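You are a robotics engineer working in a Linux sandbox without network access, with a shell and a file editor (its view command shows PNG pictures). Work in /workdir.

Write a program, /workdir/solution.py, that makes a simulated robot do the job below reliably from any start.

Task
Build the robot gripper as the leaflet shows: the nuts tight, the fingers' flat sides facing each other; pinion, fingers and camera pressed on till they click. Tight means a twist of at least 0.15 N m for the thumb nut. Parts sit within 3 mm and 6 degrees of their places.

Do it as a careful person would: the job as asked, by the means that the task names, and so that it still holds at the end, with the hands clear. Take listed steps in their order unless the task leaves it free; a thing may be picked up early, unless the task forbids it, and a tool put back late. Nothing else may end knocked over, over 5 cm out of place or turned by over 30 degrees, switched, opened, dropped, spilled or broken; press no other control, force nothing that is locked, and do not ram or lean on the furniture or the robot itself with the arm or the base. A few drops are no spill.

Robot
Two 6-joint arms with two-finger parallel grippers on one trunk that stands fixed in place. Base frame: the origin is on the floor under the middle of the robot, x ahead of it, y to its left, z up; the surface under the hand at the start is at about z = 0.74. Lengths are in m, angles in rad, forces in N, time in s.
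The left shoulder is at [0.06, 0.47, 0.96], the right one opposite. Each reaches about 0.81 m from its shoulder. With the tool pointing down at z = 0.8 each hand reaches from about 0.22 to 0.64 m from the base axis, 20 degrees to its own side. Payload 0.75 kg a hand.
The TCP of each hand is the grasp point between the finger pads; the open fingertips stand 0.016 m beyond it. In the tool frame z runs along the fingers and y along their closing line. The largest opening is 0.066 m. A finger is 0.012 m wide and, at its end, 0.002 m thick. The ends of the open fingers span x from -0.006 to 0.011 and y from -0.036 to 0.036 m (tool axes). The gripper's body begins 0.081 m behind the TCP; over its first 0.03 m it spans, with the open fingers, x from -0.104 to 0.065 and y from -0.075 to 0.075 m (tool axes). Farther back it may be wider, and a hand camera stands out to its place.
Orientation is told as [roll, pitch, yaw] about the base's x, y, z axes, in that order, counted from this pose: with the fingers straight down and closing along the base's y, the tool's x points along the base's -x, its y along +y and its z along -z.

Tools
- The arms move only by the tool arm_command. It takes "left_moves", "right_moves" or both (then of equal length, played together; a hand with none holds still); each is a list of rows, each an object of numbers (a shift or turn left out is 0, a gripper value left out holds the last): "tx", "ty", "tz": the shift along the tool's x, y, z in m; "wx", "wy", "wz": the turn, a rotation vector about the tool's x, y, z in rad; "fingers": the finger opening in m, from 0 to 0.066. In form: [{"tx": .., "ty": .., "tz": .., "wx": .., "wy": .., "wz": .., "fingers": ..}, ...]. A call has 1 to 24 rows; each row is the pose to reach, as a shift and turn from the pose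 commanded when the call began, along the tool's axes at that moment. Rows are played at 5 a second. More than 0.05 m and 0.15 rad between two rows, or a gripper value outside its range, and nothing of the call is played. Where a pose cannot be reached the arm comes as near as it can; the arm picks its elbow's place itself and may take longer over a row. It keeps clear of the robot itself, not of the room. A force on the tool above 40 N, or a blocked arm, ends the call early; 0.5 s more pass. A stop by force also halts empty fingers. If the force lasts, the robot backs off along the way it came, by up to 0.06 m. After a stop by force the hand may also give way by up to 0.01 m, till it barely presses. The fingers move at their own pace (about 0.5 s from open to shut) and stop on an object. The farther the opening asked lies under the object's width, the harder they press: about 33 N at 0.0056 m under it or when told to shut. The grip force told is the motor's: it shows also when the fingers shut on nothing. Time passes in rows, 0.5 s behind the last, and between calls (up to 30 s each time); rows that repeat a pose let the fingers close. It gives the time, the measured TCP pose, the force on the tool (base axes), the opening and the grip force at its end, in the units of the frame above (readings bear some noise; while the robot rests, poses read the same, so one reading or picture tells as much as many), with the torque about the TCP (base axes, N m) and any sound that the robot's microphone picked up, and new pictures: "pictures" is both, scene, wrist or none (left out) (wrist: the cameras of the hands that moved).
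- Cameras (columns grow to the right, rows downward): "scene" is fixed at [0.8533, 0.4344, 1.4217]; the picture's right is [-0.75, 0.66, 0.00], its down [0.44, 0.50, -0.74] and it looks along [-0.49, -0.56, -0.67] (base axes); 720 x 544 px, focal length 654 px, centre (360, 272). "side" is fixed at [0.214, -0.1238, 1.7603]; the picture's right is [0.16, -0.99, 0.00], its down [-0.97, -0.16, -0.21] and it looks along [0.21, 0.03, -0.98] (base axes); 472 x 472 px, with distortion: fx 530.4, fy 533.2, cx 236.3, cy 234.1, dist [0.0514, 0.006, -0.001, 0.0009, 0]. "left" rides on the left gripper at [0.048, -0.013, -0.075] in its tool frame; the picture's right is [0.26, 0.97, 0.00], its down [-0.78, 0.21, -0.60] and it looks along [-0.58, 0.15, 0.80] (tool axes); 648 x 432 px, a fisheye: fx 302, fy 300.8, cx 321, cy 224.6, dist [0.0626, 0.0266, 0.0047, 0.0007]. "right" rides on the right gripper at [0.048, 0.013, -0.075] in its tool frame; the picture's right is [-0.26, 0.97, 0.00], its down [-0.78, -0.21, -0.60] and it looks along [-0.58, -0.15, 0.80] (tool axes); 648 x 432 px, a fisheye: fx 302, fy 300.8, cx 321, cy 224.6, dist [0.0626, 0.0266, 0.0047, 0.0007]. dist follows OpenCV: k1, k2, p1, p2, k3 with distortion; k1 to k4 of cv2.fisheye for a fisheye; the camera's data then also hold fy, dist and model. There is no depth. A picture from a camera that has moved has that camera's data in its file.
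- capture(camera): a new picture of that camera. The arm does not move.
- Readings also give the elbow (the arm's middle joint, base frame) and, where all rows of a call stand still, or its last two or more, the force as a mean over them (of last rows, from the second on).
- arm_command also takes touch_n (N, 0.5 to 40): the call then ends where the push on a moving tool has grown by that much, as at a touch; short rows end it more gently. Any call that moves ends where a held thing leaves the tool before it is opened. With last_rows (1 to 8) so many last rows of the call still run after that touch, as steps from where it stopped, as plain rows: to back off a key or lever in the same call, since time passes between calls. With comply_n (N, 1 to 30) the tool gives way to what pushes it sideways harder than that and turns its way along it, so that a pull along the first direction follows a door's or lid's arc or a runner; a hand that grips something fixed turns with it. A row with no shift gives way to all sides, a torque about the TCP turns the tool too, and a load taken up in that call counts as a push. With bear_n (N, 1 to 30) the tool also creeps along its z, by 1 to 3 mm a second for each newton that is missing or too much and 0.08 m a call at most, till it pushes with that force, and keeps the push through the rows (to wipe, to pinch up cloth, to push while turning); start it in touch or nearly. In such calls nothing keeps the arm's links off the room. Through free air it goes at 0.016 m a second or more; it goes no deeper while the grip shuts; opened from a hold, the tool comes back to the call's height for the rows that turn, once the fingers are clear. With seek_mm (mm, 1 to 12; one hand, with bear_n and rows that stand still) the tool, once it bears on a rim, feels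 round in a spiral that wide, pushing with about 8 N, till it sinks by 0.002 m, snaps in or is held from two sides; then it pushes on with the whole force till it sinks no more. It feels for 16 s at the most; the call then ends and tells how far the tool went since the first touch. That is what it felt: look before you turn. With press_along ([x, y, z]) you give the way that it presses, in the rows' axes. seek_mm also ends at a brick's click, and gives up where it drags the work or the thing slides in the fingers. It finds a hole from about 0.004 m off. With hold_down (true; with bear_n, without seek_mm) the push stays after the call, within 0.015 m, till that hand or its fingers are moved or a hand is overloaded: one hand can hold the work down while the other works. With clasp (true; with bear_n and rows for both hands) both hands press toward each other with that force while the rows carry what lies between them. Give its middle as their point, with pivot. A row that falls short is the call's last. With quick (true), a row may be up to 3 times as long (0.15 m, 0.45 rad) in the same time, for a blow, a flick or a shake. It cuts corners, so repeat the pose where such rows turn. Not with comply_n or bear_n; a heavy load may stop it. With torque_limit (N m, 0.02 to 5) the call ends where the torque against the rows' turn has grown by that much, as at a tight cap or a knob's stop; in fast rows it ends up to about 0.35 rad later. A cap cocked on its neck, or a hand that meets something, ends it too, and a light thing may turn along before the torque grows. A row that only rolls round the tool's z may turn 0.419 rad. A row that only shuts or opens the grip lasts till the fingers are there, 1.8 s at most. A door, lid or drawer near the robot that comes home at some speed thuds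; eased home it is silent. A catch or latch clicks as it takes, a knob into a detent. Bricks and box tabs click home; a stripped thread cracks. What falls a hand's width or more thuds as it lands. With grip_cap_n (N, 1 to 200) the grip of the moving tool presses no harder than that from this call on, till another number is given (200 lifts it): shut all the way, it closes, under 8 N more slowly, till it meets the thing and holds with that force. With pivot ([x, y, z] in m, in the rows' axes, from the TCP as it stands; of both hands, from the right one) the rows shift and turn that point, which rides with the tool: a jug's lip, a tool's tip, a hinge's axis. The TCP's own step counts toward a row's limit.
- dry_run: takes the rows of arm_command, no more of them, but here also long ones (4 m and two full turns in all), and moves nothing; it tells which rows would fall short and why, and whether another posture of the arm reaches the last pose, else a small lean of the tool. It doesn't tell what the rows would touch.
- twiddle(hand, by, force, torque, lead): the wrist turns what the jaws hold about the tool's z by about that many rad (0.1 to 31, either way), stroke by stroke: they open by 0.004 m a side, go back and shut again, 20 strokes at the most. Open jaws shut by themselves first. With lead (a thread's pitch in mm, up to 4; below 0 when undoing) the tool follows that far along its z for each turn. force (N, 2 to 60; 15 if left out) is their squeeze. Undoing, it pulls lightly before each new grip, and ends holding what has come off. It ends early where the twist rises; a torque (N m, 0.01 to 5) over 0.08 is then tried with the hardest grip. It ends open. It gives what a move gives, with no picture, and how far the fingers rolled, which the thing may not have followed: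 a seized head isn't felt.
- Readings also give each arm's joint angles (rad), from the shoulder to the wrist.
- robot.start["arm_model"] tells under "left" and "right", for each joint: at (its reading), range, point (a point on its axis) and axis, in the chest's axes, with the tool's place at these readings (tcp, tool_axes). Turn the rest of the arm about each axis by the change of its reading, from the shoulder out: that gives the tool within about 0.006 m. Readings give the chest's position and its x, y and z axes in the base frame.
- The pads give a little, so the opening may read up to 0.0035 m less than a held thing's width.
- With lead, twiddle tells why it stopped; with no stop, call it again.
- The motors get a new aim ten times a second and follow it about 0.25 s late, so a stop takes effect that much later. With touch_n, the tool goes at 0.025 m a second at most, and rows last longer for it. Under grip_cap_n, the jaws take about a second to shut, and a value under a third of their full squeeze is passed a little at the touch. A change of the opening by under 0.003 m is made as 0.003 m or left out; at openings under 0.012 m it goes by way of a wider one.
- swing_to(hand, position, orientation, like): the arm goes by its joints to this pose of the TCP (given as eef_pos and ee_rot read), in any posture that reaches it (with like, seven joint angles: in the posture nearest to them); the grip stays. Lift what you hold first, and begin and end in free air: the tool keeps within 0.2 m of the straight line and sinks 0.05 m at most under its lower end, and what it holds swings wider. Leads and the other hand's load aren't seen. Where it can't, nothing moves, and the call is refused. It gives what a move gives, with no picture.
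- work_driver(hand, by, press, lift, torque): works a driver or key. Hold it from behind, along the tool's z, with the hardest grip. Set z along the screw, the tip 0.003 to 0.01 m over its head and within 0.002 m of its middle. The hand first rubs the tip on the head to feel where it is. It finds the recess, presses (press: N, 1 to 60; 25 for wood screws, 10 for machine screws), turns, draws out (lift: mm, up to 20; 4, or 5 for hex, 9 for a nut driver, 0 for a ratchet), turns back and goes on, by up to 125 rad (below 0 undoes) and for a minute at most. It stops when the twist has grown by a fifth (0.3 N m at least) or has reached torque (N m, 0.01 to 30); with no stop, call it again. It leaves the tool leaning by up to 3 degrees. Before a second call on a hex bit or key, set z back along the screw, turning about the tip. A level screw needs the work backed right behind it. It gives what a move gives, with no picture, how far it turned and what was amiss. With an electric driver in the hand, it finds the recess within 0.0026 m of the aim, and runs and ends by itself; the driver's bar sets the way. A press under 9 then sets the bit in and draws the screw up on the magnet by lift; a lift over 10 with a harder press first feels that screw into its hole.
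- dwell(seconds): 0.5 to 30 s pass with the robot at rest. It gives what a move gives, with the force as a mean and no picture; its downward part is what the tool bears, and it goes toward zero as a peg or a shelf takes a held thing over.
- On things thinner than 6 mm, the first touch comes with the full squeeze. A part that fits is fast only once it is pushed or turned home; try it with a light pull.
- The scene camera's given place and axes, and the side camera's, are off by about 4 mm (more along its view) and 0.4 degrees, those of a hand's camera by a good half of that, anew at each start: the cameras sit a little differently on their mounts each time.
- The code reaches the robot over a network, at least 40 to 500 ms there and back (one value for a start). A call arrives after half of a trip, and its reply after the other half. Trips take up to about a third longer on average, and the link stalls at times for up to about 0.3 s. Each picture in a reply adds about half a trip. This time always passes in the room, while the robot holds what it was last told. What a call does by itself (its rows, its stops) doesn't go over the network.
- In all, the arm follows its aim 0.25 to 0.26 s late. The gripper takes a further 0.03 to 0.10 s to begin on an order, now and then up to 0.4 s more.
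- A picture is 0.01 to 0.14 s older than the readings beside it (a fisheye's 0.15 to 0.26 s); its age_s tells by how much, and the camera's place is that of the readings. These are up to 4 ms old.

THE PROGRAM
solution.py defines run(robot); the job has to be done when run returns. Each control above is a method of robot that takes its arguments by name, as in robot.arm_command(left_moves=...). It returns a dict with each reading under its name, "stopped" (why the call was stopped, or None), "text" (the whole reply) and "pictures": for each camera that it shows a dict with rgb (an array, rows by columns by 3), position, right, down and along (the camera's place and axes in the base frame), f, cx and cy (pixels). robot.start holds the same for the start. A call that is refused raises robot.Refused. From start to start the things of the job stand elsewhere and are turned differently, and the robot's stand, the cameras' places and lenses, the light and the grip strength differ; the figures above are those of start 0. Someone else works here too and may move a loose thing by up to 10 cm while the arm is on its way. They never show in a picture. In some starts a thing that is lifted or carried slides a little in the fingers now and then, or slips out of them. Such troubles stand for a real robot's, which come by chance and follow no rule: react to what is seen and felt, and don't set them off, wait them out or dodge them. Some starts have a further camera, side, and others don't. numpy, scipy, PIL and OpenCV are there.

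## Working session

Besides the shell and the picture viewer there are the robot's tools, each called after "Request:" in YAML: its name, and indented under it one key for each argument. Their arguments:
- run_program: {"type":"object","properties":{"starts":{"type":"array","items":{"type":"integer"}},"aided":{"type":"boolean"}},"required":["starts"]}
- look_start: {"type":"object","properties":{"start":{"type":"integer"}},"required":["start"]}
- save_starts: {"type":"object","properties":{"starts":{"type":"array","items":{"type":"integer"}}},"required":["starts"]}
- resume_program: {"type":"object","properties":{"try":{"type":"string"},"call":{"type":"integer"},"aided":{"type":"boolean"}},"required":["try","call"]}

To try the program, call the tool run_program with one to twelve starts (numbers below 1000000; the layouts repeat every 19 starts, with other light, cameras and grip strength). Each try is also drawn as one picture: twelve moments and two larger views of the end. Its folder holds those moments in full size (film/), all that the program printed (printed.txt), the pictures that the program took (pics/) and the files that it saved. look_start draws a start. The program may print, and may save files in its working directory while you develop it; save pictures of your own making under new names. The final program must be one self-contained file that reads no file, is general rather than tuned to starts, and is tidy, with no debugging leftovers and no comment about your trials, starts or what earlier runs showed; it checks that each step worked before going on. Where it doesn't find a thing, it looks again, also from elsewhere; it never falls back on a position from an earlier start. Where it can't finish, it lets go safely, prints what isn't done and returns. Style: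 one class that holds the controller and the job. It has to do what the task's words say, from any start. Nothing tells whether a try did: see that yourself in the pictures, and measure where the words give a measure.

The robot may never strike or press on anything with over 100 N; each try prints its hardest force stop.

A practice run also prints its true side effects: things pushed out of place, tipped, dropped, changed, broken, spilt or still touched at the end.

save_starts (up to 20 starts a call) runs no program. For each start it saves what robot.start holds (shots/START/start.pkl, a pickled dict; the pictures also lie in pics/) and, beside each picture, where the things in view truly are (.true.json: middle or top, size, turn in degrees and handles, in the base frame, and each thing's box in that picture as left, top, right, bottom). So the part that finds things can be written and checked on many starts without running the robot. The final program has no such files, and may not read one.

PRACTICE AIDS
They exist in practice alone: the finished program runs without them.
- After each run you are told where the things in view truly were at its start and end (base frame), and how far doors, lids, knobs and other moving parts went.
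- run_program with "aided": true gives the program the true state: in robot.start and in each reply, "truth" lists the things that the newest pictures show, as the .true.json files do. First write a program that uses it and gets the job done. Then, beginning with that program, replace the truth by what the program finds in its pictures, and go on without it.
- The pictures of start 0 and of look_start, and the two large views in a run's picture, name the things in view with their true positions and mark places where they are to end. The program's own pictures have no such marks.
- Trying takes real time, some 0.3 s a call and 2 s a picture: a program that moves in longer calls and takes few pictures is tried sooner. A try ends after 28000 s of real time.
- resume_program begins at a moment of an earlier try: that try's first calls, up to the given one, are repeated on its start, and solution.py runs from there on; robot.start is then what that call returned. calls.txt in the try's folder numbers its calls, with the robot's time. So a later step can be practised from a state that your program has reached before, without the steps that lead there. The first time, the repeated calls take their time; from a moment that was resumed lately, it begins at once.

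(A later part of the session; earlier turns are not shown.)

```bash
cd /workdir; cat src/i_fit.py
```

```text
from h_hand import *


class Fitter(Handler):

    # ------------------------------------------------------------ watching the work

    def on_slider(self, slider):
        """The fitted parts that ride on one of the racks, or for 0 those that are fixed on the base."""
        return [step.part for step in self.steps if step.part and step.slider == slider]

    def assembly(self, *without):
        """The base and the fitted parts, with their poses in the base's axes."""
        return [(self.base_shape, np.eye(4))] + [(step.part.kind.shape, step.part.place) for step in self.steps
                                                 if step.part and not any(step.part is part for part in without)]

    def held(self, view, base):
        """What the hand of a view holds, with its pose in the base's axes."""
        load = view.arm.load
        return [(load.kind.shape, inverse(base) @ view.tool @ load.hold)] if load else []

    def set_place(self, part, offset):
        part.place = shift(offset) @ part.goal
        part.pose = self.base @ part.place

    def sight_assembly(self, view, guess):
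        """The pose of the base by a picture of it and of the parts that are fixed on it."""
        sliding = self.on_slider(-1) + self.on_slider(1)
        others = [(shape, guess @ N) for shape, N in self.held(view, guess) + [(part.kind.shape, part.place) for part in sliding]]
        bodies, sights = self.assembly(*sliding), [(view, view.camera)]
        found = fit(bodies, guess, sights, np.repeat([0.002, 0.01], 3), (5, 4, 3, 2, 1.5, 1, 1), None, others)
        if found.support < 0.45:
            for start in [self.base] + [shift(0.003 * way) @ guess for way in (X, -X, Y, -Y, UP)]:
                other = fit(bodies, start, sights, np.repeat([0.003, 0.03], 3), (7, 5, 3, 2, 1.5, 1, 1), None, others)
                found = max(found, other, key=lambda item: item.support)
        self.note('assembly', view, found, guess)
        return found.pose

    def slid_by(self, slider):
        """How far along the track a rack is known to be from its place."""
        return sum((part.place - part.goal)[1, 3] for part in self.on_slider(slider)[:1])

    def sight_slider(self, view, base, slider):
        """The displacement of a rack, with what is on it, from its place; None if the picture does not show it."""
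        group, camera, ys = self.on_slider(slider), inverse(base) @ view.camera, slider * np.arange(-13, 11) * MM
        bodies, others = [(part.kind.shape, part.goal) for part in group], self.assembly(*group) + self.held(view, base)
        patch = make_patch(view, camera, move(group[0].goal, group[0].kind.shape.middle), 0.048, 100)
        counts, sums = colour_fills(patch, [[(shape, shift(Y * y) @ N) for shape, N in bodies] for y in ys], others)
        best = np.argmax(sums - 1.5 * np.abs(ys - self.slid_by(slider)) / MM)
        found = fit(bodies, shift(Y * ys[best]), [(view, camera)], (0.0004, 0.0015, 0.0004, 0.004, 0.008, 0.01),
                    (3, 2, 1.5, 1, 1), None, others)
        self.note('slider', view, base, slider, found, bodies, ys[best], counts[best], sums[best])
        if sums[best] < 30 + 0.25 * counts[best]:
            return None
        for part in group:
            self.set_place(part, Y * (move(found.pose, PEG * (1, slider, 1))[1] - PEG[1] * slider))
        return found.pose

    def sight_part(self, view, base, part):
        """By a picture: whether a fitted part is there at all, and whether it sits where it should."""
        shape, camera, others = part.kind.shape, inverse(base) @ view.camera, self.assembly(part)
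        found = fit([(shape, np.eye(4))], part.place, [(view, camera)], np.repeat([0.002, 0.03], 3), (5, 4, 3, 2, 1.5, 1, 1),
                    None, others)
        patch = make_patch(view, camera, move(found.pose, shape.middle), 1.1 * shape.radius, 64)
        (count,), (total,) = colour_fills(patch, [[(shape, found.pose)]], others)
        off = np.linalg.norm(move(found.pose, shape.middle) - move(part.place, shape.middle))
        there = found.support + 0.4 * total / (count + 30) > 0.5 and found.count > 30
        self.note('placed', view, part, found, base, total / (count + 30))
        return there, there and off < 3 * MM and unlike(part.kind, found.pose, part.place) < 0.1 + 0.1 * part.kind.round

    def check_part(self, part, views, strictly=True):
        """Tell by these views, and if they leave doubt by further ones, whether a fitted part is on its place."""
        for k in range(3):
            if k == len(views):
                views.append(self.close_view(part, views))
            base = self.sight_assembly(views[k], self.base)
            for slider in filter(self.on_slider, (-1, 1)):
                self.sight_slider(views[k], base, slider)
            if self.sight_part(views[k], base, part)[strictly]:
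                return True
        return False

    def confirm(self, step, views):
        """Count a fitted part as loose again if it is not seen on its place."""
        part = step.part
        if not self.check_part(part, views, not part.kind.clicks and step.name != 'nut' and step.doubts < 2):
            part.step, step.part, step.done = None, None, False
            step.doubts += 1
            raise Trouble(f'the {step.name} is not on its place')

    def observe(self, arm, job):
        """From the last picture: how far the held part is from its goal, in the base's axes."""
        view = self.hand_view(arm)
        self.check_hold(arm, view)
        job.base = self.sight_assembly(view, job.base)
        if job.step.slider and self.on_slider(job.step.slider):
            seen, mouth = self.sight_slider(view, job.base, job.step.slider), job.place[:3, 3] + UP * job.step.depth
            way = Y * self.slid_by(job.step.slider) if seen is None else move(seen, mouth) - mouth
            job.goal = shift(way * (1, 1, 0)) @ job.place
        return self.misplacement(arm, job)

    def misplacement(self, arm, job):
        at = inverse(job.base) @ arm.tool @ arm.load.hold
        return np.r_[at[:3, 3] - job.goal[:3, 3], turn_vector(at[:3, :3] @ job.goal[:3, :3].T)]

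    # ------------------------------------------------------------ fitting a part

    def joints_for(self, arm, job, offset):
        """The joint angles that put the held part at an offset from its goal, by what was learnt so far."""
        M = shift(offset) @ job.goal
        return backward(arm.shoulder, self.base @ nudged(M, job.bias, M[:3, 3]) @ inverse(arm.load.hold))

    def push(self, arm, force):
        """The lead of the joints that makes the hand press its part down with a force."""
        return -force * jacobian(arm.shoulder, arm.q, (arm.tool @ arm.load.hold)[:3, 3])[2] / STIFFNESS

    def land(self, arm, job, aside, high, low, in_air=False):
        """Hop to one height over the goal and come down to another, each joint always from the same side; learn from it."""
        top, end = (self.joints_for(arm, job, np.r_[aside, height]) for height in (high, low))
        (sag, friction), level = leads(arm, end), np.array([1, 0, 0, 1, 0, 1])
        drag = friction * np.where(level, 1, np.sign(end - top))
        rise = backward(arm.shoulder, shift((0, 0, max(0, high - self.misplacement(arm, job)[2]))) @ arm.tool)
        aims = [rise + sag - drag * (1 - level)] * 2 + [top + sag - drag * (1 + level)]
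        n = int((high - low) / 0.002) + 1
        aims += [top + (end - top) * k / n + sag + drag * (1 - 3 * level * max(0, 1 - k / 3)) for k in range(1, n + 1)]
        meant, hold = shift(np.r_[aside, low]) @ job.goal, arm.load.hold
        self.drive(arm, aims + aims[-1:], pictures='wrist')
        off = self.observe(arm, job)
        at = inverse(job.base) @ arm.tool @ hold
        error = np.r_[(at - meant)[:3, 3] * (1, 1, in_air), turn_vector(at[:3, :3] @ meant[:3, :3].T)]
        limit = np.repeat([0.008, 0.06], 3)
        job.bias = np.clip(job.bias - error * max(0.35, 0.8 / (1 + job.landings / 2)), -limit, limit)
        job.landings += 1
        self.note('try', job, off, arm, aside)
        return off

    def approach(self, arm, job):
        """Bring the held part just over its goal; gives how far it is from that goal."""
        depth, at_goal = job.step.depth, self.base @ job.goal @ inverse(arm.load.hold)
        self.travel(arm, shift((0, 0, depth + 0.018)) @ at_goal, rest=1, pictures='wrist')
        self.observe(arm, job)
        if not np.isfinite(strain(arm, self.joints_for(arm, job, UP * depth))):
            raise Trouble(f'the {job.step.name} cannot reach its place as it is held')
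        return self.land(arm, job, (0, 0), depth + 0.015, depth + 0.007, True)

    def likely_spots(self, misses):
        """Where to try next, beside where the goal is seen: the likeliest spot that the misses so far leave."""
        steps = np.linspace(-2.5, 2.5, 21) * MM
        grid = np.stack(np.meshgrid(steps, steps), -1)
        chance = np.exp(-0.5 * (grid ** 2).sum(-1) / (0.7 * MM) ** 2)
        for miss in misses:
            chance *= 1 - 0.7 * np.exp(-0.5 * ((grid - miss) ** 2).sum(-1) / (0.45 * MM) ** 2)
        return grid.reshape(-1, 2)[cv2.GaussianBlur(chance, (0, 0), 2).argmax()]

    def engage(self, arm, job):
        """Set the part down on its place again and again till it goes in, and let it sink; gives the height left."""
        depth = job.step.depth
        while job.landings < 45:
            off = self.land(arm, job, self.likely_spots(job.misses), depth + 0.007, depth - 0.006)
            if self.has_clicked(job):
                return 0
            if off[2] < depth - 0.0022 and np.hypot(*off[:2]) < job.kind.play:
                left = self.sink(arm, job, off[2])
                if left < off[2] - 0.003 or left < job.kind.drop + 0.003 or self.has_clicked(job):
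                    return left
            job.misses.append(off[:2])
        raise Trouble(f'the {job.step.name} does not go on')

    def has_clicked(self, job):
        return job.kind.clicks and 'snap' in self.sounds

    def sink(self, arm, job, height):
        """Lower a part that has gone in till it meets something; gives the height left."""
        start, whole = arm.tool, height - job.kind.drop + (0 if job.kind.drop else 0.003)
        stages = max(1, int(np.ceil(whole / 0.007)))
        for k in range(stages):
            a, b = (shift(-UP * max(whole, 0) * i / stages) @ start for i in (k, k + 1))
            self.follow(arm, self.straight(arm, a, b, 0.002), rest=1)
            if arm.tool[2, 3] - b[2, 3] > 0.0045:
                break
        self.note('sink', job, arm, height - start[2, 3] + arm.tool[2, 3])
        return height - start[2, 3] + arm.tool[2, 3]

    def press(self, arm, job, left):
        """Press the part home, harder stage by stage till it clicks if it is one that does; tells whether it is home."""
        start, lead = arm.tool, self.lag(arm) - leads(arm, arm.q)[0]
        for force in job.kind.forces:
            if self.has_clicked(job) or arm.force[2] > 32 or (start - arm.tool)[2, 3] > max(left, 0) + 0.004:
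                break
            q = backward(arm.shoulder, shift(UP * (arm.tool - start)[2, 3]) @ start)
            before, lead = lead, self.push(arm, force)
            stopped = self.send(arm, [q + leads(arm, q)[0] + before + (lead - before) * share for share in (0.4, 0.7, 1, 1)])
            self.note('press', job, arm, force, (arm.tool - start)[2, 3])
            if stopped:
                break
        self.relax(arm, pictures='wrist')
        if job.kind.clicks:
            return self.has_clicked(job)
        off = self.observe(arm, job)
        self.note('home', job, off, arm)
        return -0.004 < off[2] < job.kind.drop + 0.0035 and np.hypot(*off[:2]) < job.kind.play

    def fit_part(self, step):
        arm, goal = self.fetch(step)
        arm.load.job = Rec(step=step, kind=arm.load.kind, base=self.base, place=goal, goal=goal, bias=np.r_[UP * 0.0015, 0, 0, 0],
                           landings=0, misses=[], caught=False)
        self.note('fetched', step, arm, arm.load.job)
        self.finish_part(arm, arm.load.job)

    def finish_part(self, arm, job):
        self.sounds = ''
        if job.step.name == 'nut':
            return self.start_nut(arm, job)
        self.approach(arm, job)
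        if not any(self.press(arm, job, self.engage(arm, job)) for _ in range(3)):
            raise Trouble(f'the {job.step.name} does not go home')
        self.leave(arm, job)
        self.glide(arm, self.raised(arm, arm.tool, 0.02), fingers=WIDEST, rest=1, pictures='wrist')
        self.confirm(job.step, [self.hand_view(arm)])

    def leave(self, arm, job):
        """Let go of a part that is on its place."""
        part, step = arm.load.part, job.step
        gap = next((gap for gap in (0.005, 0.003) if self.clearance(
            arm, arm.tool, min(WIDEST, arm.load.width + 2 * gap), self.obstacles(), False) > MM), 0.002)
        offset = Y * self.slid_by(step.slider) + UP * NUT_RUN * (step.name == 'nut')
        part.step, step.part, part.goal = step, part, job.place
        try:
            self.let_go(arm, gap)
        finally:
            self.set_place(part, offset)

    # ------------------------------------------------------------ the racks' places along the track

    def straddle(self, point, opening):
        """The arm, and its tool's pose, whose fingers stand best to both sides of a point along the track."""
        options, things = [], self.obstacles()
        for arm, yaw, tilt in itertools.product(self.arms, (0, np.pi), (0, 0.15, -0.15, 0.3, -0.3, 0.45, -0.45, 0.6, -0.6)):
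            R = rot_z(yaw) @ DOWN @ rot_y(tilt)
            tool = self.base @ pose(R, point - R @ PADS)
            cost = strain(arm, backward(arm.shoulder, np.array([tool, shift(UP * 0.05) @ tool]))).max() + 2 * tilt ** 2
            options.append((cost + 0.1 * arm.parked, arm, tool))
        for cost, arm, tool in sorted(options, key=lambda option: option[0]):
            if np.isfinite(cost) and self.clearance(arm, tool, opening, things) > 0.5 * MM:
                return arm, tool
        raise Trouble('no hand has room to shift the rack')

    def align_slider(self, slider, play):
        """Bring a rack back to its place along the track, between the closing fingers of an empty hand."""
        width = 0.018 if len(self.on_slider(slider)) > 1 else 0.0096
        for _ in range(6):
            y = self.slid_by(slider)
            if abs(y) < play:
                return
            left = y - np.clip(y, -0.007, 0.007)
            target, opening = PEG * (1, slider, 1) + Y * left, width + 2 * (abs(y - left) + 0.004)
            arm, tool = self.straddle(target, opening)
            view = self.look_from(arm, tool @ shift((0, 0, -0.025)), fingers=opening)
            base = self.sight_assembly(view, self.base)
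            self.sight_slider(view, base, slider)
            if abs(self.slid_by(slider) - y) > 0.0015 or abs(self.slid_by(slider)) < play:
                continue
            if not self.come_down(arm, shift(move(base, target) - move(self.base, target)) @ tool):
                raise Trouble('the hand met something beside the rack')
            for _ in range(3):
                base = self.sight_assembly(self.look_again(arm), base)
                aside = (move(inverse(base) @ arm.tool, PADS) - target)[1]
                if abs(aside) < 0.6 * MM:
                    break
                self.glide(arm, shift(-aside * base[:3, 1]) @ arm.tool, rest=1)
            self.work_fingers(arm, width)
            self.note('nudge', arm, y, aside)
            self.work_fingers(arm, opening)
            for part in self.on_slider(slider):
                self.set_place(part, Y * left)
            self.glide(arm, arm.tool @ shift((0, 0, -0.025)), rest=1, pictures='wrist')
            view = self.hand_view(arm)
            self.sight_slider(view, self.sight_assembly(view, base), slider)
        if abs(self.slid_by(slider)) > play + MM:
            raise Trouble('a rack does not stay on its place')
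```

```bash
cd /workdir; cat src/j_nut.py src/k_job.py; cat dev/exp.py; cat dev/f.sh dev/ed.py
```

```text
from i_fit import *


class Nuts(Fitter):

    # ------------------------------------------------------------ the thumb nuts

    def can_turn_at(self, arm, tool, things, opening):
        q = backward(arm.shoulder, tool)
        return np.isfinite(strain(arm, q)) and q[2] > 0.5 and self.clearance(arm, tool, opening, things, False) > MM

    def arc(self, arm, tool, centre, things, opening, most):
        """Tool poses on a clockwise turn about an upright axis, as far as the hand can go."""
        poses = []
        while len(poses) < most:
            following = nudged(tool, np.r_[0, 0, 0, -UP * STROKE_STEP * (len(poses) + 1)], centre)
            if not self.can_turn_at(arm, following, things, opening):
                break
            poses.append(following)
        return poses

    def start_nut(self, arm, job):
        """Set a nut on its stud and turn it in a little; once the thread may have taken, it is not lifted again."""
        step, things = job.step, self.obstacles()
        centre = move(self.base @ step.place, UP * step.depth)

        def merit(place):
            tool = self.base @ shift(UP * step.depth) @ place @ inverse(arm.load.hold)
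            if not self.can_turn_at(arm, tool, things, NUT_OPENING):
                return -np.inf
            high = backward(arm.shoulder, shift(UP * 0.015) @ tool)
            return STROKE_STEP * len(self.arc(arm, tool, centre, things, NUT_OPENING, 14)) - 3 * strain(arm, high)

        job.place = job.goal = max([job.place] + list(step.place @ job.kind.alike), key=merit)
        off = self.approach(arm, job)
        job.caught = off[2] < step.depth + 0.0015 and np.hypot(*off[:2]) < 2 * MM
        while job.landings < 16:
            if not job.caught:
                off = self.land(arm, job, (0, 0), step.depth + 0.007, step.depth - 0.005)
            job.caught = np.hypot(*off[:2]) < 2.2 * MM
            if job.caught:
                start = shift(-job.base[:3, :3] @ (off[:3] - UP * (step.depth - 0.003))) @ arm.tool
                poses = [start] + self.arc(arm, start, (start @ arm.load.hold)[:3, 3], things, NUT_OPENING, 18)
                self.follow(arm, backward(arm.shoulder, np.array(poses)), rest=1, pictures='wrist')
                off = self.observe(arm, job)
                self.note('started', job, off, len(poses) - 1)
                job.caught = np.hypot(*off[:2]) < 2.2 * MM
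                if job.caught:
                    step.turned = STROKE_STEP * (len(poses) - 1)
                    self.relax(arm)
                    return self.leave(arm, job)
                self.follow(arm, backward(arm.shoulder, np.array(poses[::-1])))
        raise Trouble('the nut does not take on its stud')

    def best_stroke(self, centre, things):
        """The arm, and its first tool pose, for the longest turn of a nut whose middle is at a point."""
        options = []
        for arm, tilt in itertools.product(self.arms, (0, 0.2, -0.2, 0.35, -0.35, 0.5, -0.5, 0.65, -0.65, 0.8, -0.8)):
            if any(merit > 4.5 * (1 - 0.5 * abs(tilt)) for merit, _, _ in options):
                continue
            turns = [rot_z(-a) @ DOWN @ rot_y(tilt) for a in np.arange(0, 2 * np.pi, STROKE_STEP)]
            tools = [pose(R, centre - R @ PADS) for R in turns]
            free = [self.can_turn_at(arm, tool, things, NUT_OPENING) for tool in tools]
            for i, tool in enumerate(tools):
                if free[i] and not free[i - 1]:
                    length = STROKE_STEP * ((free[i:] + free[:i]).index(False) - 1)
                    options.append((min(length, 4.5) * (1 - 0.5 * abs(tilt)) - 0.1 * arm.parked, arm, tool))
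        if not options or max(merit for merit, _, _ in options) < 0.3:
            raise Trouble('no hand can turn the nut')
        return max(options, key=lambda option: option[0])[1:]

    def twist_felt(self, arm):
        """The clockwise twist that the hand puts on what it holds, by how far its last joint trails the command."""
        return STIFFNESS[5] * (self.lag(arm)[5] - FRICTION[5]) / -arm.tool[2, 2]

    def tighten(self, step):
        """Turn a nut that has taken on its stud down, stroke by stroke, till it holds a firm twist."""
        nut, things = step.part, self.obstacles(step.part)
        arm, first = self.best_stroke(move(self.base @ step.place, UP * (NUT_GRIP + 0.003)), things)
        first = inverse(self.base @ step.place @ shift(UP * (NUT_GRIP + 0.003))) @ first
        view = self.look_from(arm, self.base @ step.place @ shift(UP * 0.03) @ first @ shift((0, 0, -0.015)), fingers=NUT_OPENING)
        base, poses, most = self.sight_assembly(view, self.base), [], step.turned + 12 * 2 * np.pi
        if not self.sight_part(view, base, nut)[0]:
            self.confirm(step, [])
            self.travel(self.use(arm), view.tool, fingers=NUT_OPENING)
        base = shift(move(base, step.place[:3, 3]) - move(self.base, step.place[:3, 3])) @ self.base
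        while step.turned < most:
            seat = base @ shift(nut.place[:3, 3] + UP * NUT_GRIP)
            if poses:
                back = [M for M in poses[::-1] if angle_of(M @ inverse(poses[0])) > STROKE_STEP / 2]
                self.follow(arm, backward(arm.shoulder, np.array(back + [seat @ first] * 2)))
            elif not self.come_down(arm, seat @ first):
                raise Trouble('the hand met something beside the nut')
            self.work_fingers(arm, 0)
            if not 0.016 < arm.opening < 0.0235:
                raise Trouble('the fingers did not close on the nut as they should')
            poses = [seat @ first] + self.arc(arm, seat @ first, seat[:3, 3], things, NUT_OPENING, 40)
            done, tight = self.stroke(arm, poses)
            step.turned += STROKE_STEP * done
            self.set_place(nut, UP * max(0, NUT_RUN - 0.9 * PITCH * step.turned / (2 * np.pi)))
            self.note('stroke', step, arm, done, len(poses), tight)
            self.relax(arm)
            self.work_fingers(arm, NUT_OPENING)
            if tight:
                self.glide(arm, arm.tool @ shift((0, 0, -0.035)), rest=1, pictures='wrist')
                return self.check_nut(step, self.hand_view(arm))
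            poses = poses[:done + 1]
        raise Trouble('the nut does not get tight')

    def check_nut(self, step, view):
        """A nut that takes a firm twist is tight only if it has come down on the keeper."""
        known = step.part.place[2, 3] - step.part.goal[2, 3]
        self.set_place(step.part, np.zeros(3))
        if not self.check_part(step.part, [view]) and (known > 2 * MM or step.doubts < 2):
            step.doubts += 1
            self.set_place(step.part, UP * max(known, 2 * MM))
            raise Trouble('the nut has not come down')

    def stroke(self, arm, poses):
        """Turn a gripped nut through some tool poses; gives how many steps it went, and whether it is tight."""
        path, done = backward(arm.shoulder, shift(-UP * 0.003) @ np.array(poses)), 0
        while done < len(path) - 1:
            stopped = self.send(arm, self.aims_along(arm, path[done + 1:], rest=1), torque_limit=0.16)
            done = max(done + 1, int(np.argmin(np.abs(path - arm.q).max(1))))
            self.note('turned', arm, stopped, self.twist_felt(arm))
            if stopped or self.twist_felt(arm) > 0.12:
                q, way = arm.q, (path[done] - path[done - 1]) / STROKE_STEP
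                q[:5] = (path[done] + way * (q - path[done])[5] / way[5])[:5]
                for k in range(1, 9):
                    self.follow(arm, [q + way * 0.025 * i for i in (2 * k - 1, 2 * k)], rest=1)
                    self.note('creep', arm, k, self.twist_felt(arm))
                    if self.twist_felt(arm) > TIGHT:
                        return done, True
                done = min(len(path) - 1, done + 3)
        return done, False
from j_nut import *


class Job(Nuts):

    # ------------------------------------------------------------ the job

    def recover(self):
        """Get the hands clear and empty after a step went wrong."""
        for arm in self.arms:
            job = arm.load and arm.load.job
            if job and (job.caught or self.has_clicked(job)):
                self.leave(arm, job)
            elif arm.load:
                arm.load.job = None
                self.glide(arm, self.raised(arm, arm.tool, 0.035))
                self.stow(arm)
            elif not arm.parked:
                self.work_fingers(arm, min(WIDEST, arm.opening + 0.012))
                self.glide(arm, self.raised(arm, arm.tool @ shift((0, 0, -0.025)), 0.01))

    def persist(self, action, *arguments):
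        """Try something till it works, with the hands cleared after each failure."""
        for attempt in range(10):
            try:
                if attempt:
                    self.recover()
                action(*arguments)
                return True
            except (Trouble, self.robot.Refused, ValueError, IndexError, StopIteration, cv2.error) as trouble:
                self.note('trouble', trouble)
                self.trouble = trouble
        return False

    def take_step(self, step):
        if not step.part:
            self.bring_forward()
            self.fit_part(step)
        if step.name == 'nut':
            self.tighten(step)
        for slider in (-1, 1):
            self.align_slider(slider, WORKING_PLAY)
        step.done = True

    def review(self):
        """Look once more at the parts that could still have come off or slid, and put them right."""
        for step in self.steps:
            if step.name in ('pad', 'finger') and step.done:
                self.confirm(step, [])
                self.align_slider(step.slider, FINAL_PLAY)

    def build(self):
        while not all(step.done for step in self.steps):
            step = next(step for step in self.steps if not step.done)
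            if not self.persist(self.take_step, step):
                return False
            self.note('done', step)
            if all(step.done for step in self.steps) and not self.persist(self.review):
                return False
        return True

    def withdraw(self):
        for arm in self.arms:
            if not arm.parked or arm.load:
                self.park(arm)

    def run(self):
        built = self.persist(self.calibrate) and self.persist(self.survey)
        self.note('ready')
        self.finish(built and self.build())

    def finish(self, built):
        if not built:
            left = ', '.join(step.name for step in self.steps if not step.done) or 'the last check'
            print(f'Not done: {left} ({self.trouble}).')
            self.persist(self.recover)
        self.persist(self.withdraw)
import sys; sys.path.insert(0,'/workdir/dev')
from dbg import *
import dbg,traceback,resource
cv2.setNumThreads(1)
Top=[v for v in vars(dbg._top).values() if isinstance(v,type) and issubclass(v,Core)]; Top=max(Top,key=lambda c:len(c.__mro__))
class Proxy:
    def __init__(s,r,n=0): s.r,s.n,s.start,s.Refused=r,n,r.start,r.Refused
    def __getattr__(s,k):
        f=getattr(s.r,k)
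        def g(*a,**kw):
            s.n+=1
            try: r=f(*a,**kw)
            except s.Refused as e: open('calls.log','a').write('%d %s REFUSED %s\n'%(s.n,k,e)); raise
            if 'text' in r:
                t=[l for l in r['text'].split('\n') if l and not l.startswith(('left_','right_','chest','time_s','right joints allow','left joints allow'))]
                open('calls.log','a').write('%d %.1f %s %s\n'%(s.n,r.get('time_s',0),k,t or ''))
            return r
        return g
def r1(x,k=1e3): return (np.asarray(x)*k).round(1)
class Dev(Top):
    pic=0; hp=0
    def hand_view(s,arm,picture=None):
        v=Top.hand_view(s,arm,picture); v.rgb=np.asarray(s.reply['pictures'][arm.name]['rgb']); return v
    def shot(s,tag,view,groups,camera=None,**k):
        s.pic+=1
        try: cv2.imwrite('%03d_%s.jpg'%(s.pic,tag),overlay(view,groups,camera,**k)[...,::-1],[1,88])
        except Exception as e: s.say('no shot',e)
        return '#%d'%s.pic
    def say(s,*a):
        t=' '.join(str(x) for x in ('[%d %.0f]'%(s.robot.n,s.reply['time_s']),*a)); open('log.txt','a').write(t+'\n')
    def heard(s):
        return sorted(set(l[:70] for l in s.reply['text'].split('\n') if l and not l.startswith(('left_','right_','chest','time','stops so far','right joints allow','left joints allow','Pictures','pictures')))) or ''
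    def rel(s,p): return (move(inverse(s.base)@p.pose,p.kind.shape.middle)*1e3).round()
    def asm(s,b): return [(sh,b@N) for sh,N in s.assembly()]
    def lg(s,arm): return ((s.lag(arm)-leads(arm,arm.q)[0])*1e3).round().astype(int)
    def note(s,tag,*a):
        if tag=='inspect': v,p,r=a; s.say(tag,p.kind.name,'%.2f rival %.2f tilt %.0f'%(p.score,r,np.degrees(np.arccos(np.clip(p.pose[2,2],-1,1)))),s.rel(p),s.shot(tag,v,[[(p.kind.shape,p.pose)]]))
        elif tag=='anchor': s.say(tag,a[0].name,a[0].anchored,s.lg(a[0]))
        elif tag=='base': s.say(tag,'%.2f %d'%(a[1].support,a[1].count))
        elif tag=='geometry': s.geo='rms %.2f'%np.sqrt(np.mean(a[1]**2))
        elif tag=='survey': s.say(tag,len(a[0]))
        elif tag=='ready': s.say(tag,s.geo,pr(s.base).round(1),len(s.parts),[(p.kind.name,round(p.score,2)) for p in s.parts if p.score<0.75]); s.save('ready')
        elif tag=='open end': s.say(tag,'%.2f'%a[1],a[2])
        elif tag=='move': p,P=a; s.say('MOVE',p.kind.name,P.arm.name,'final' if P.final else 'down',[round(np.degrees(np.arccos(min(1,-(M@P.grip)[2,2])))) for M in (p.pose,P.place)],'elbow',[round(backward(P.arm.shoulder,M@P.grip)[2],2) for M in (p.pose,P.place)],'w %.0f'%(P.width*1e3),r1(move(P.grip,PADS)))
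        elif tag=='hover': v,f,p=a; s.say(tag,'%.2f'%f.score,pr(inverse(p.pose)@f.pose).round(1),s.shot(tag,v,[[(f.kind.shape,f.pose)]]))
        elif tag=='down': s.say(tag,pr(inverse(a[1])@a[0].tool).round(1))
        elif tag=='shut': s.say(tag,a[0].name,pr(inverse(a[1])@a[0].tool).round(1),'open %.1f of %.1f'%(a[0].opening*1e3,a[2].width*1e3),s.reply[a[0].name+'_grip_force'])
        elif tag=='hold': v,arm,f=a; c=contrast(v,arm.mount,arm.load.kind.shape,f.pose,arm.load.kind.colour); s.say(' ',tag,'sup %.2f n %d in %.2f'%(f.support,f.count,c.inside),pr(inverse(arm.load.hold)@f.pose).round(1),s.shot(tag,v,[[(arm.load.kind.shape,f.pose)]],arm.mount))
        elif tag=='assembly':
            v,f,g=a; L=v.arm.load; s.last_asm=f.support
            s.say(' ',tag,'sup %.2f n %d'%(f.support,f.count),pr(inverse(s.base)@f.pose).round(1),s.shot(tag,v,[s.asm(f.pose)]+([[(L.kind.shape,v.tool@L.hold)]] if L else [])))
        elif tag=='slider': v,b,k,f,B,y,cn,sm=a; s.say(' ',tag,k,'y %.0f fill %.0f/%d sup %.2f n %d'%(y*1e3,sm,cn,f.support,f.count),r1(move(f.pose,PEG*(1,k,1))-PEG*(1,k,1)),r1(turn_vector(f.pose[:3,:3]),57.3),s.shot(tag,v,[[(sh,b@f.pose@N) for sh,N in B]]))
        elif tag=='try': job,e,arm,aside=a; s.say('TRY',job.step.name,job.landings,r1(e[:2]),'aim',r1(aside),'z %.1f'%((e[2]-job.step.depth)*1e3),r1(e[3:],57.3),'enc %.1f'%(arm.tool[2,3]*1e3),'Fz',arm.force[2],'bias',r1(job.bias[:3]),s.heard())
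        elif tag=='sink': s.say('SINK','left %.1f'%(a[2]*1e3),'F',a[1].force,s.lg(a[1]),s.heard())
        elif tag=='press': s.say('PRESS',a[2],'dz %.1f'%(a[3]*1e3),'F',a[1].force,s.heard())
        elif tag=='home': job,e,arm=a; s.say('HOME',r1(e[:3]),r1(e[3:],57.3),'F',arm.force,'snap' in s.sounds)
        elif tag=='nudge': s.say('NUDGE',a[0].name,r1(a[1]),'ahead',r1(a[2]),'open',r1(a[0].opening),s.heard())
        elif tag=='started': s.say('STARTED',r1(a[1][:3]),a[2],s.heard())
        elif tag=='turned': s.say(' ',tag,(a[1] or '')[:60],'twist %.2f'%a[2],s.lg(a[0]),a[0].force,s.reply[a[0].name+'_wrist_torque'])
        elif tag=='creep': s.say(' ',tag,a[1],'twist %.2f'%a[2],'q5 %.3f'%a[0].q[5],s.lg(a[0]),s.reply[a[0].name+'_wrist_torque'],'%.1f'%(a[0].opening*1e3),s.heard())
        elif tag=='stroke': st,arm,d,n,tight=a; s.say('STROKE',arm.name,'tilt %.0f'%np.degrees(np.arccos(min(1,-arm.tool[2,2]))),d,'of',n-1,'turns %.2f'%(st.turned/6.283),tight,'%.1f'%(arm.opening*1e3))
        elif tag=='placed':
            v,p,f,b,fill=a; s.say('PLACED',p.kind.name,'sup %.2f n %d fill %.2f'%(f.support,f.count,fill),r1(move(f.pose,p.kind.shape.middle)-move(p.place,p.kind.shape.middle)),r1(turn_vector(f.pose[:3,:3]@p.goal[:3,:3].T),57.3),s.shot(tag,v,[[(p.kind.shape,b@f.pose)]]))
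        elif tag=='fetched': s.save('held%d'%s.no(a[0]))
        elif tag=='trouble':
            s.say('TROUBLE',a[0] if isinstance(a[0],Trouble) else 'EXC '+traceback.format_exc()); s.troubles=getattr(s,'troubles',0)+1
            if s.troubles>s.most_troubles: raise SystemExit
        elif tag=='done': s.say('DONE',s.no(a[0]),a[0].name,'cpu %.0f'%time.process_time(),'mem',resource.getrusage(0).ru_maxrss//1024); s.save('done%d'%s.no(a[0])); s.after(s.no(a[0]))
        elif tag=='log': s.say(*a)
    most_troubles=8; last=99
    def after(s,i):
        if i>=s.last: raise SystemExit
    def no(s,st): return [x is st for x in s.steps].index(True)
    def save(s,name):
        r,rep=s.robot,s.reply; s.robot=None; s.reply={k:v for k,v in rep.items() if k!='pictures'}
        G={k:v.grips for k,v in s.kit.items()}
        for k in s.kit.values(): k.grips=None
        pickle.dump((r.n,s.__dict__),open('ck_%s.pkl'%name,'wb')); s.robot,s.reply=r,rep; s.say('ck',name,r.n)
        for k,v in s.kit.items(): v.grips=G[k]
def restore(robot,path,cls=Dev):
    n,d=pickle.load(open(path,'rb')); c=cls.__new__(cls); c.__dict__.update(d); c.robot=Proxy(robot,n)
    for k,v in make_kit().items(): c.kit[k].__dict__.update(v.__dict__)
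    for a,b in zip(c.steps,steps_of_leaflet()): a.depth=b.depth; a.number=b.number; a.__dict__.setdefault('doubts',0); a.__dict__.setdefault('turned',0)
    c.base_shape,c.base_red=base_shape(); c.fixtures=fixture_shapes(); c.trouble=None
    c.troubles=0
    for p in c.parts: p.__dict__.setdefault('handy',False)
    if 'time_s' in robot.start: c.take_readings(robot.start)
    return c
def load_ck(path):
    n,d=pickle.load(open(path,'rb')); c=Dev.__new__(Dev); c.__dict__.update(d); return c
def guarded(c,f):
    try: f()
    except SystemExit: pass
    except Exception: c.say('CRASH',traceback.format_exc()); print('CRASH',traceback.format_exc()[-300:])
    print('done',sum(s.done for s in c.steps),'troubles',getattr(c,'troubles',0),'calls',c.robot.n,'time %.0f'%c.reply['time_s'])

def go_on(c):
    def f():
        for arm in c.arms:
            if arm.load and arm.load.job:
                try: c.finish_part(arm,arm.load.job)
                except Trouble as e: c.note('trouble',e); c.persist(c.recover)
        c.finish(c.build())
    guarded(c,f)
f () 
{ 
    awk -v a=$2 -v b=$3 '{n=substr($1,2)+0; if(n>=a&&n<=b)print}' runs/$1/log.txt
}
def sub(f,a,b,n=1):
    s=open('/workdir/src/'+f).read(); assert s.count(a)>=1,(f,a); open('/workdir/src/'+f,'w').write(s.replace(a,b) if n==0 else s.replace(a,b,n))
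def method(f,name,new,indent='    '):
    import re
    s=open('/workdir/src/'+f).read(); a=s.index('\n'+indent+'def %s('%name)+1
    m=re.search(r'\n+(?=%s(def |# ---)|[A-Za-z#])'%indent,s[a+5:]); b=a+5+m.start() if m else len(s.rstrip('\n'))
    new=new.strip('\n')
    if not new: b+=len(m.group(0)) if m else 0
    open('/workdir/src/'+f,'w').write(s[:a]+new+s[b:])
```

```bash
cd /workdir; ls runs | tail -15; for s in 5 7 11 12 13 17; do echo "== $s"; grep -E "TROUBLE|DONE" runs/035_start$s/log.txt | cut -c1-150 | tail -22; done
```

```text
033_start15
034_start0
035_start1
035_start10
035_start11
035_start12
035_start13
035_start17
035_start2
035_start3
035_start4
035_start5
035_start7
035_start8
036_start11
== 5
[59 228] DONE 0 servo cpu 71 mem 226
[90 306] DONE 1 track cpu 82 mem 237
[118 378] DONE 2 pinion cpu 98 mem 237
[133 413] DONE 3 rack cpu 103 mem 237
[148 446] DONE 4 rack cpu 108 mem 237
[177 536] DONE 5 keeper cpu 123 mem 237
[179 544] TROUBLE no grip takes the keeper to its place
[194 608] TROUBLE the keeper is not where it was seen
[220 675] DONE 6 keeper cpu 161 mem 237
[222 690] TROUBLE the nut is not where it was seen
[275 830] TROUBLE the nut has not come down
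[313 928] TROUBLE the fingers did not close on the nut as they should
[321 958] TROUBLE the nut is not on its place
[353 1074] TROUBLE the nut does not take on its stud
[375 1152] TROUBLE the nut sits badly in the fingers
[422 1320] TROUBLE the nut does not take on its stud
== 7
[57 232] DONE 0 servo cpu 77 mem 228
[74 275] DONE 1 track cpu 82 mem 228
[79 294] TROUBLE the fingers did not close on the pinion as they should
[102 354] DONE 2 pinion cpu 98 mem 228
[129 446] DONE 3 rack cpu 118 mem 228
[173 620] TROUBLE no rack was found
[216 795] TROUBLE no rack was found
[230 855] TROUBLE no grip takes the rack to its place
[277 1046] TROUBLE no rack was found
[322 1216] TROUBLE no rack was found
[366 1380] TROUBLE no rack was found
[412 1563] TROUBLE no rack was found
[416 1582] TROUBLE no grip takes the rack to its place
== 11
[47 162] DONE 0 servo cpu 49 mem 180
[66 208] DONE 1 track cpu 57 mem 180
[94 309] TROUBLE the left arm was stopped: a row fell short
[97 312] TROUBLE the left arm was stopped: a row fell short
[100 314] TROUBLE the left arm was stopped: a row fell short
[103 317] TROUBLE the left arm was stopped: a row fell short
[111 345] TROUBLE the left arm was stopped: a row fell short
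[144 427] DONE 2 pinion cpu 108 mem 251
[160 468] DONE 3 rack cpu 113 mem 251
[163 481] TROUBLE the rack is not where it was seen
[206 596] DONE 4 rack cpu 132 mem 251
[220 634] DONE 5 keeper cpu 142 mem 251
[234 671] DONE 6 keeper cpu 150 mem 251
[301 888] DONE 7 nut cpu 167 mem 251
[304 906] TROUBLE the nut is not where it was seen
[404 1166] DONE 8 nut cpu 187 mem 251
[485 1432] DONE 9 nut cpu 213 mem 251
[597 1705] DONE 10 nut cpu 229 mem 251
[626 1780] DONE 11 finger cpu 243 mem 251
[635 1804] TROUBLE the left arm was stopped: stopped in row 6 (left hand): the force on the tool passed its limit at 40 N (the readings are from after
[637 1806] TROUBLE the left arm was stopped: stopped in row 4 (left hand): the force on the tool passed its limit at 40 N (the readings are from after
== 12
[59 211] DONE 0 servo cpu 59 mem 226
[112 391] TROUBLE the track does not go on
[171 590] TROUBLE the track does not go on
[197 656] DONE 1 track cpu 121 mem 233
[234 759] DONE 2 pinion cpu 141 mem 245
[238 774] TROUBLE the rack is not where it was seen
[255 808] DONE 3 rack cpu 147 mem 245
[273 861] DONE 4 rack cpu 159 mem 245
[287 900] DONE 5 keeper cpu 166 mem 245
[300 933] DONE 6 keeper cpu 174 mem 245
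[401 1229] DONE 7 nut cpu 197 mem 245
[501 1513] DONE 8 nut cpu 214 mem 245
[587 1785] DONE 9 nut cpu 230 mem 245
[629 1923] TROUBLE no nut was found
[671 2056] TROUBLE no nut was found
[716 2211] TROUBLE no nut was found
[760 2357] TROUBLE no nut was found
[803 2488] TROUBLE no nut was found
[845 2629] TROUBLE no nut was found
== 13
[72 282] DONE 0 servo cpu 76 mem 235
[102 370] DONE 1 track cpu 93 mem 240
[132 468] DONE 2 pinion cpu 118 mem 241
[149 515] DONE 3 rack cpu 124 mem 241
[166 564] DONE 4 rack cpu 128 mem 241
[181 606] DONE 5 keeper cpu 134 mem 241
[206 692] DONE 6 keeper cpu 150 mem 241
[310 974] DONE 7 nut cpu 162 mem 241
[375 1191] DONE 8 nut cpu 176 mem 241
[446 1423] DONE 9 nut cpu 186 mem 241
[471 1520] TROUBLE no grip takes the nut to its place
[488 1590] TROUBLE no grip takes the nut to its place
[503 1652] TROUBLE no grip takes the nut to its place
[518 1710] TROUBLE no grip takes the nut to its place
[534 1774] TROUBLE no grip takes the nut to its place
[550 1840] TROUBLE no grip takes the nut to its place
[566 1907] TROUBLE no grip takes the nut to its place
[581 1972] TROUBLE no grip takes the nut to its place
[599 2046] TROUBLE no grip takes the nut to its place
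== 17
[72 250] DONE 0 servo cpu 72 mem 237
[77 273] TROUBLE the track is not where it was seen
[99 333] DONE 1 track cpu 90 mem 248
[121 393] DONE 2 pinion cpu 99 mem 248
[136 428] DONE 3 rack cpu 103 mem 248
[151 461] DONE 4 rack cpu 106 mem 248
[170 516] TROUBLE the keeper does not go home
[192 571] DONE 5 keeper cpu 125 mem 248
[211 627] DONE 6 keeper cpu 133 mem 248
[306 880] DONE 7 nut cpu 148 mem 248
[313 904] TROUBLE the nut slipped out of the fingers
[414 1189] DONE 8 nut cpu 172 mem 248
[490 1428] DONE 9 nut cpu 192 mem 248
[584 1727] DONE 10 nut cpu 221 mem 248
[604 1786] DONE 11 finger cpu 235 mem 248
[621 1828] DONE 12 finger cpu 242 mem 248
[638 1875] DONE 13 pad cpu 253 mem 248
[653 1926] TROUBLE no grip takes the pad to its place
[668 1980] TROUBLE no grip takes the pad to its place
[683 2028] TROUBLE no grip takes the pad to its place
[697 2079] TROUBLE no grip takes the pad to its place
[714 2136] TROUBLE no grip takes the pad to its place
```

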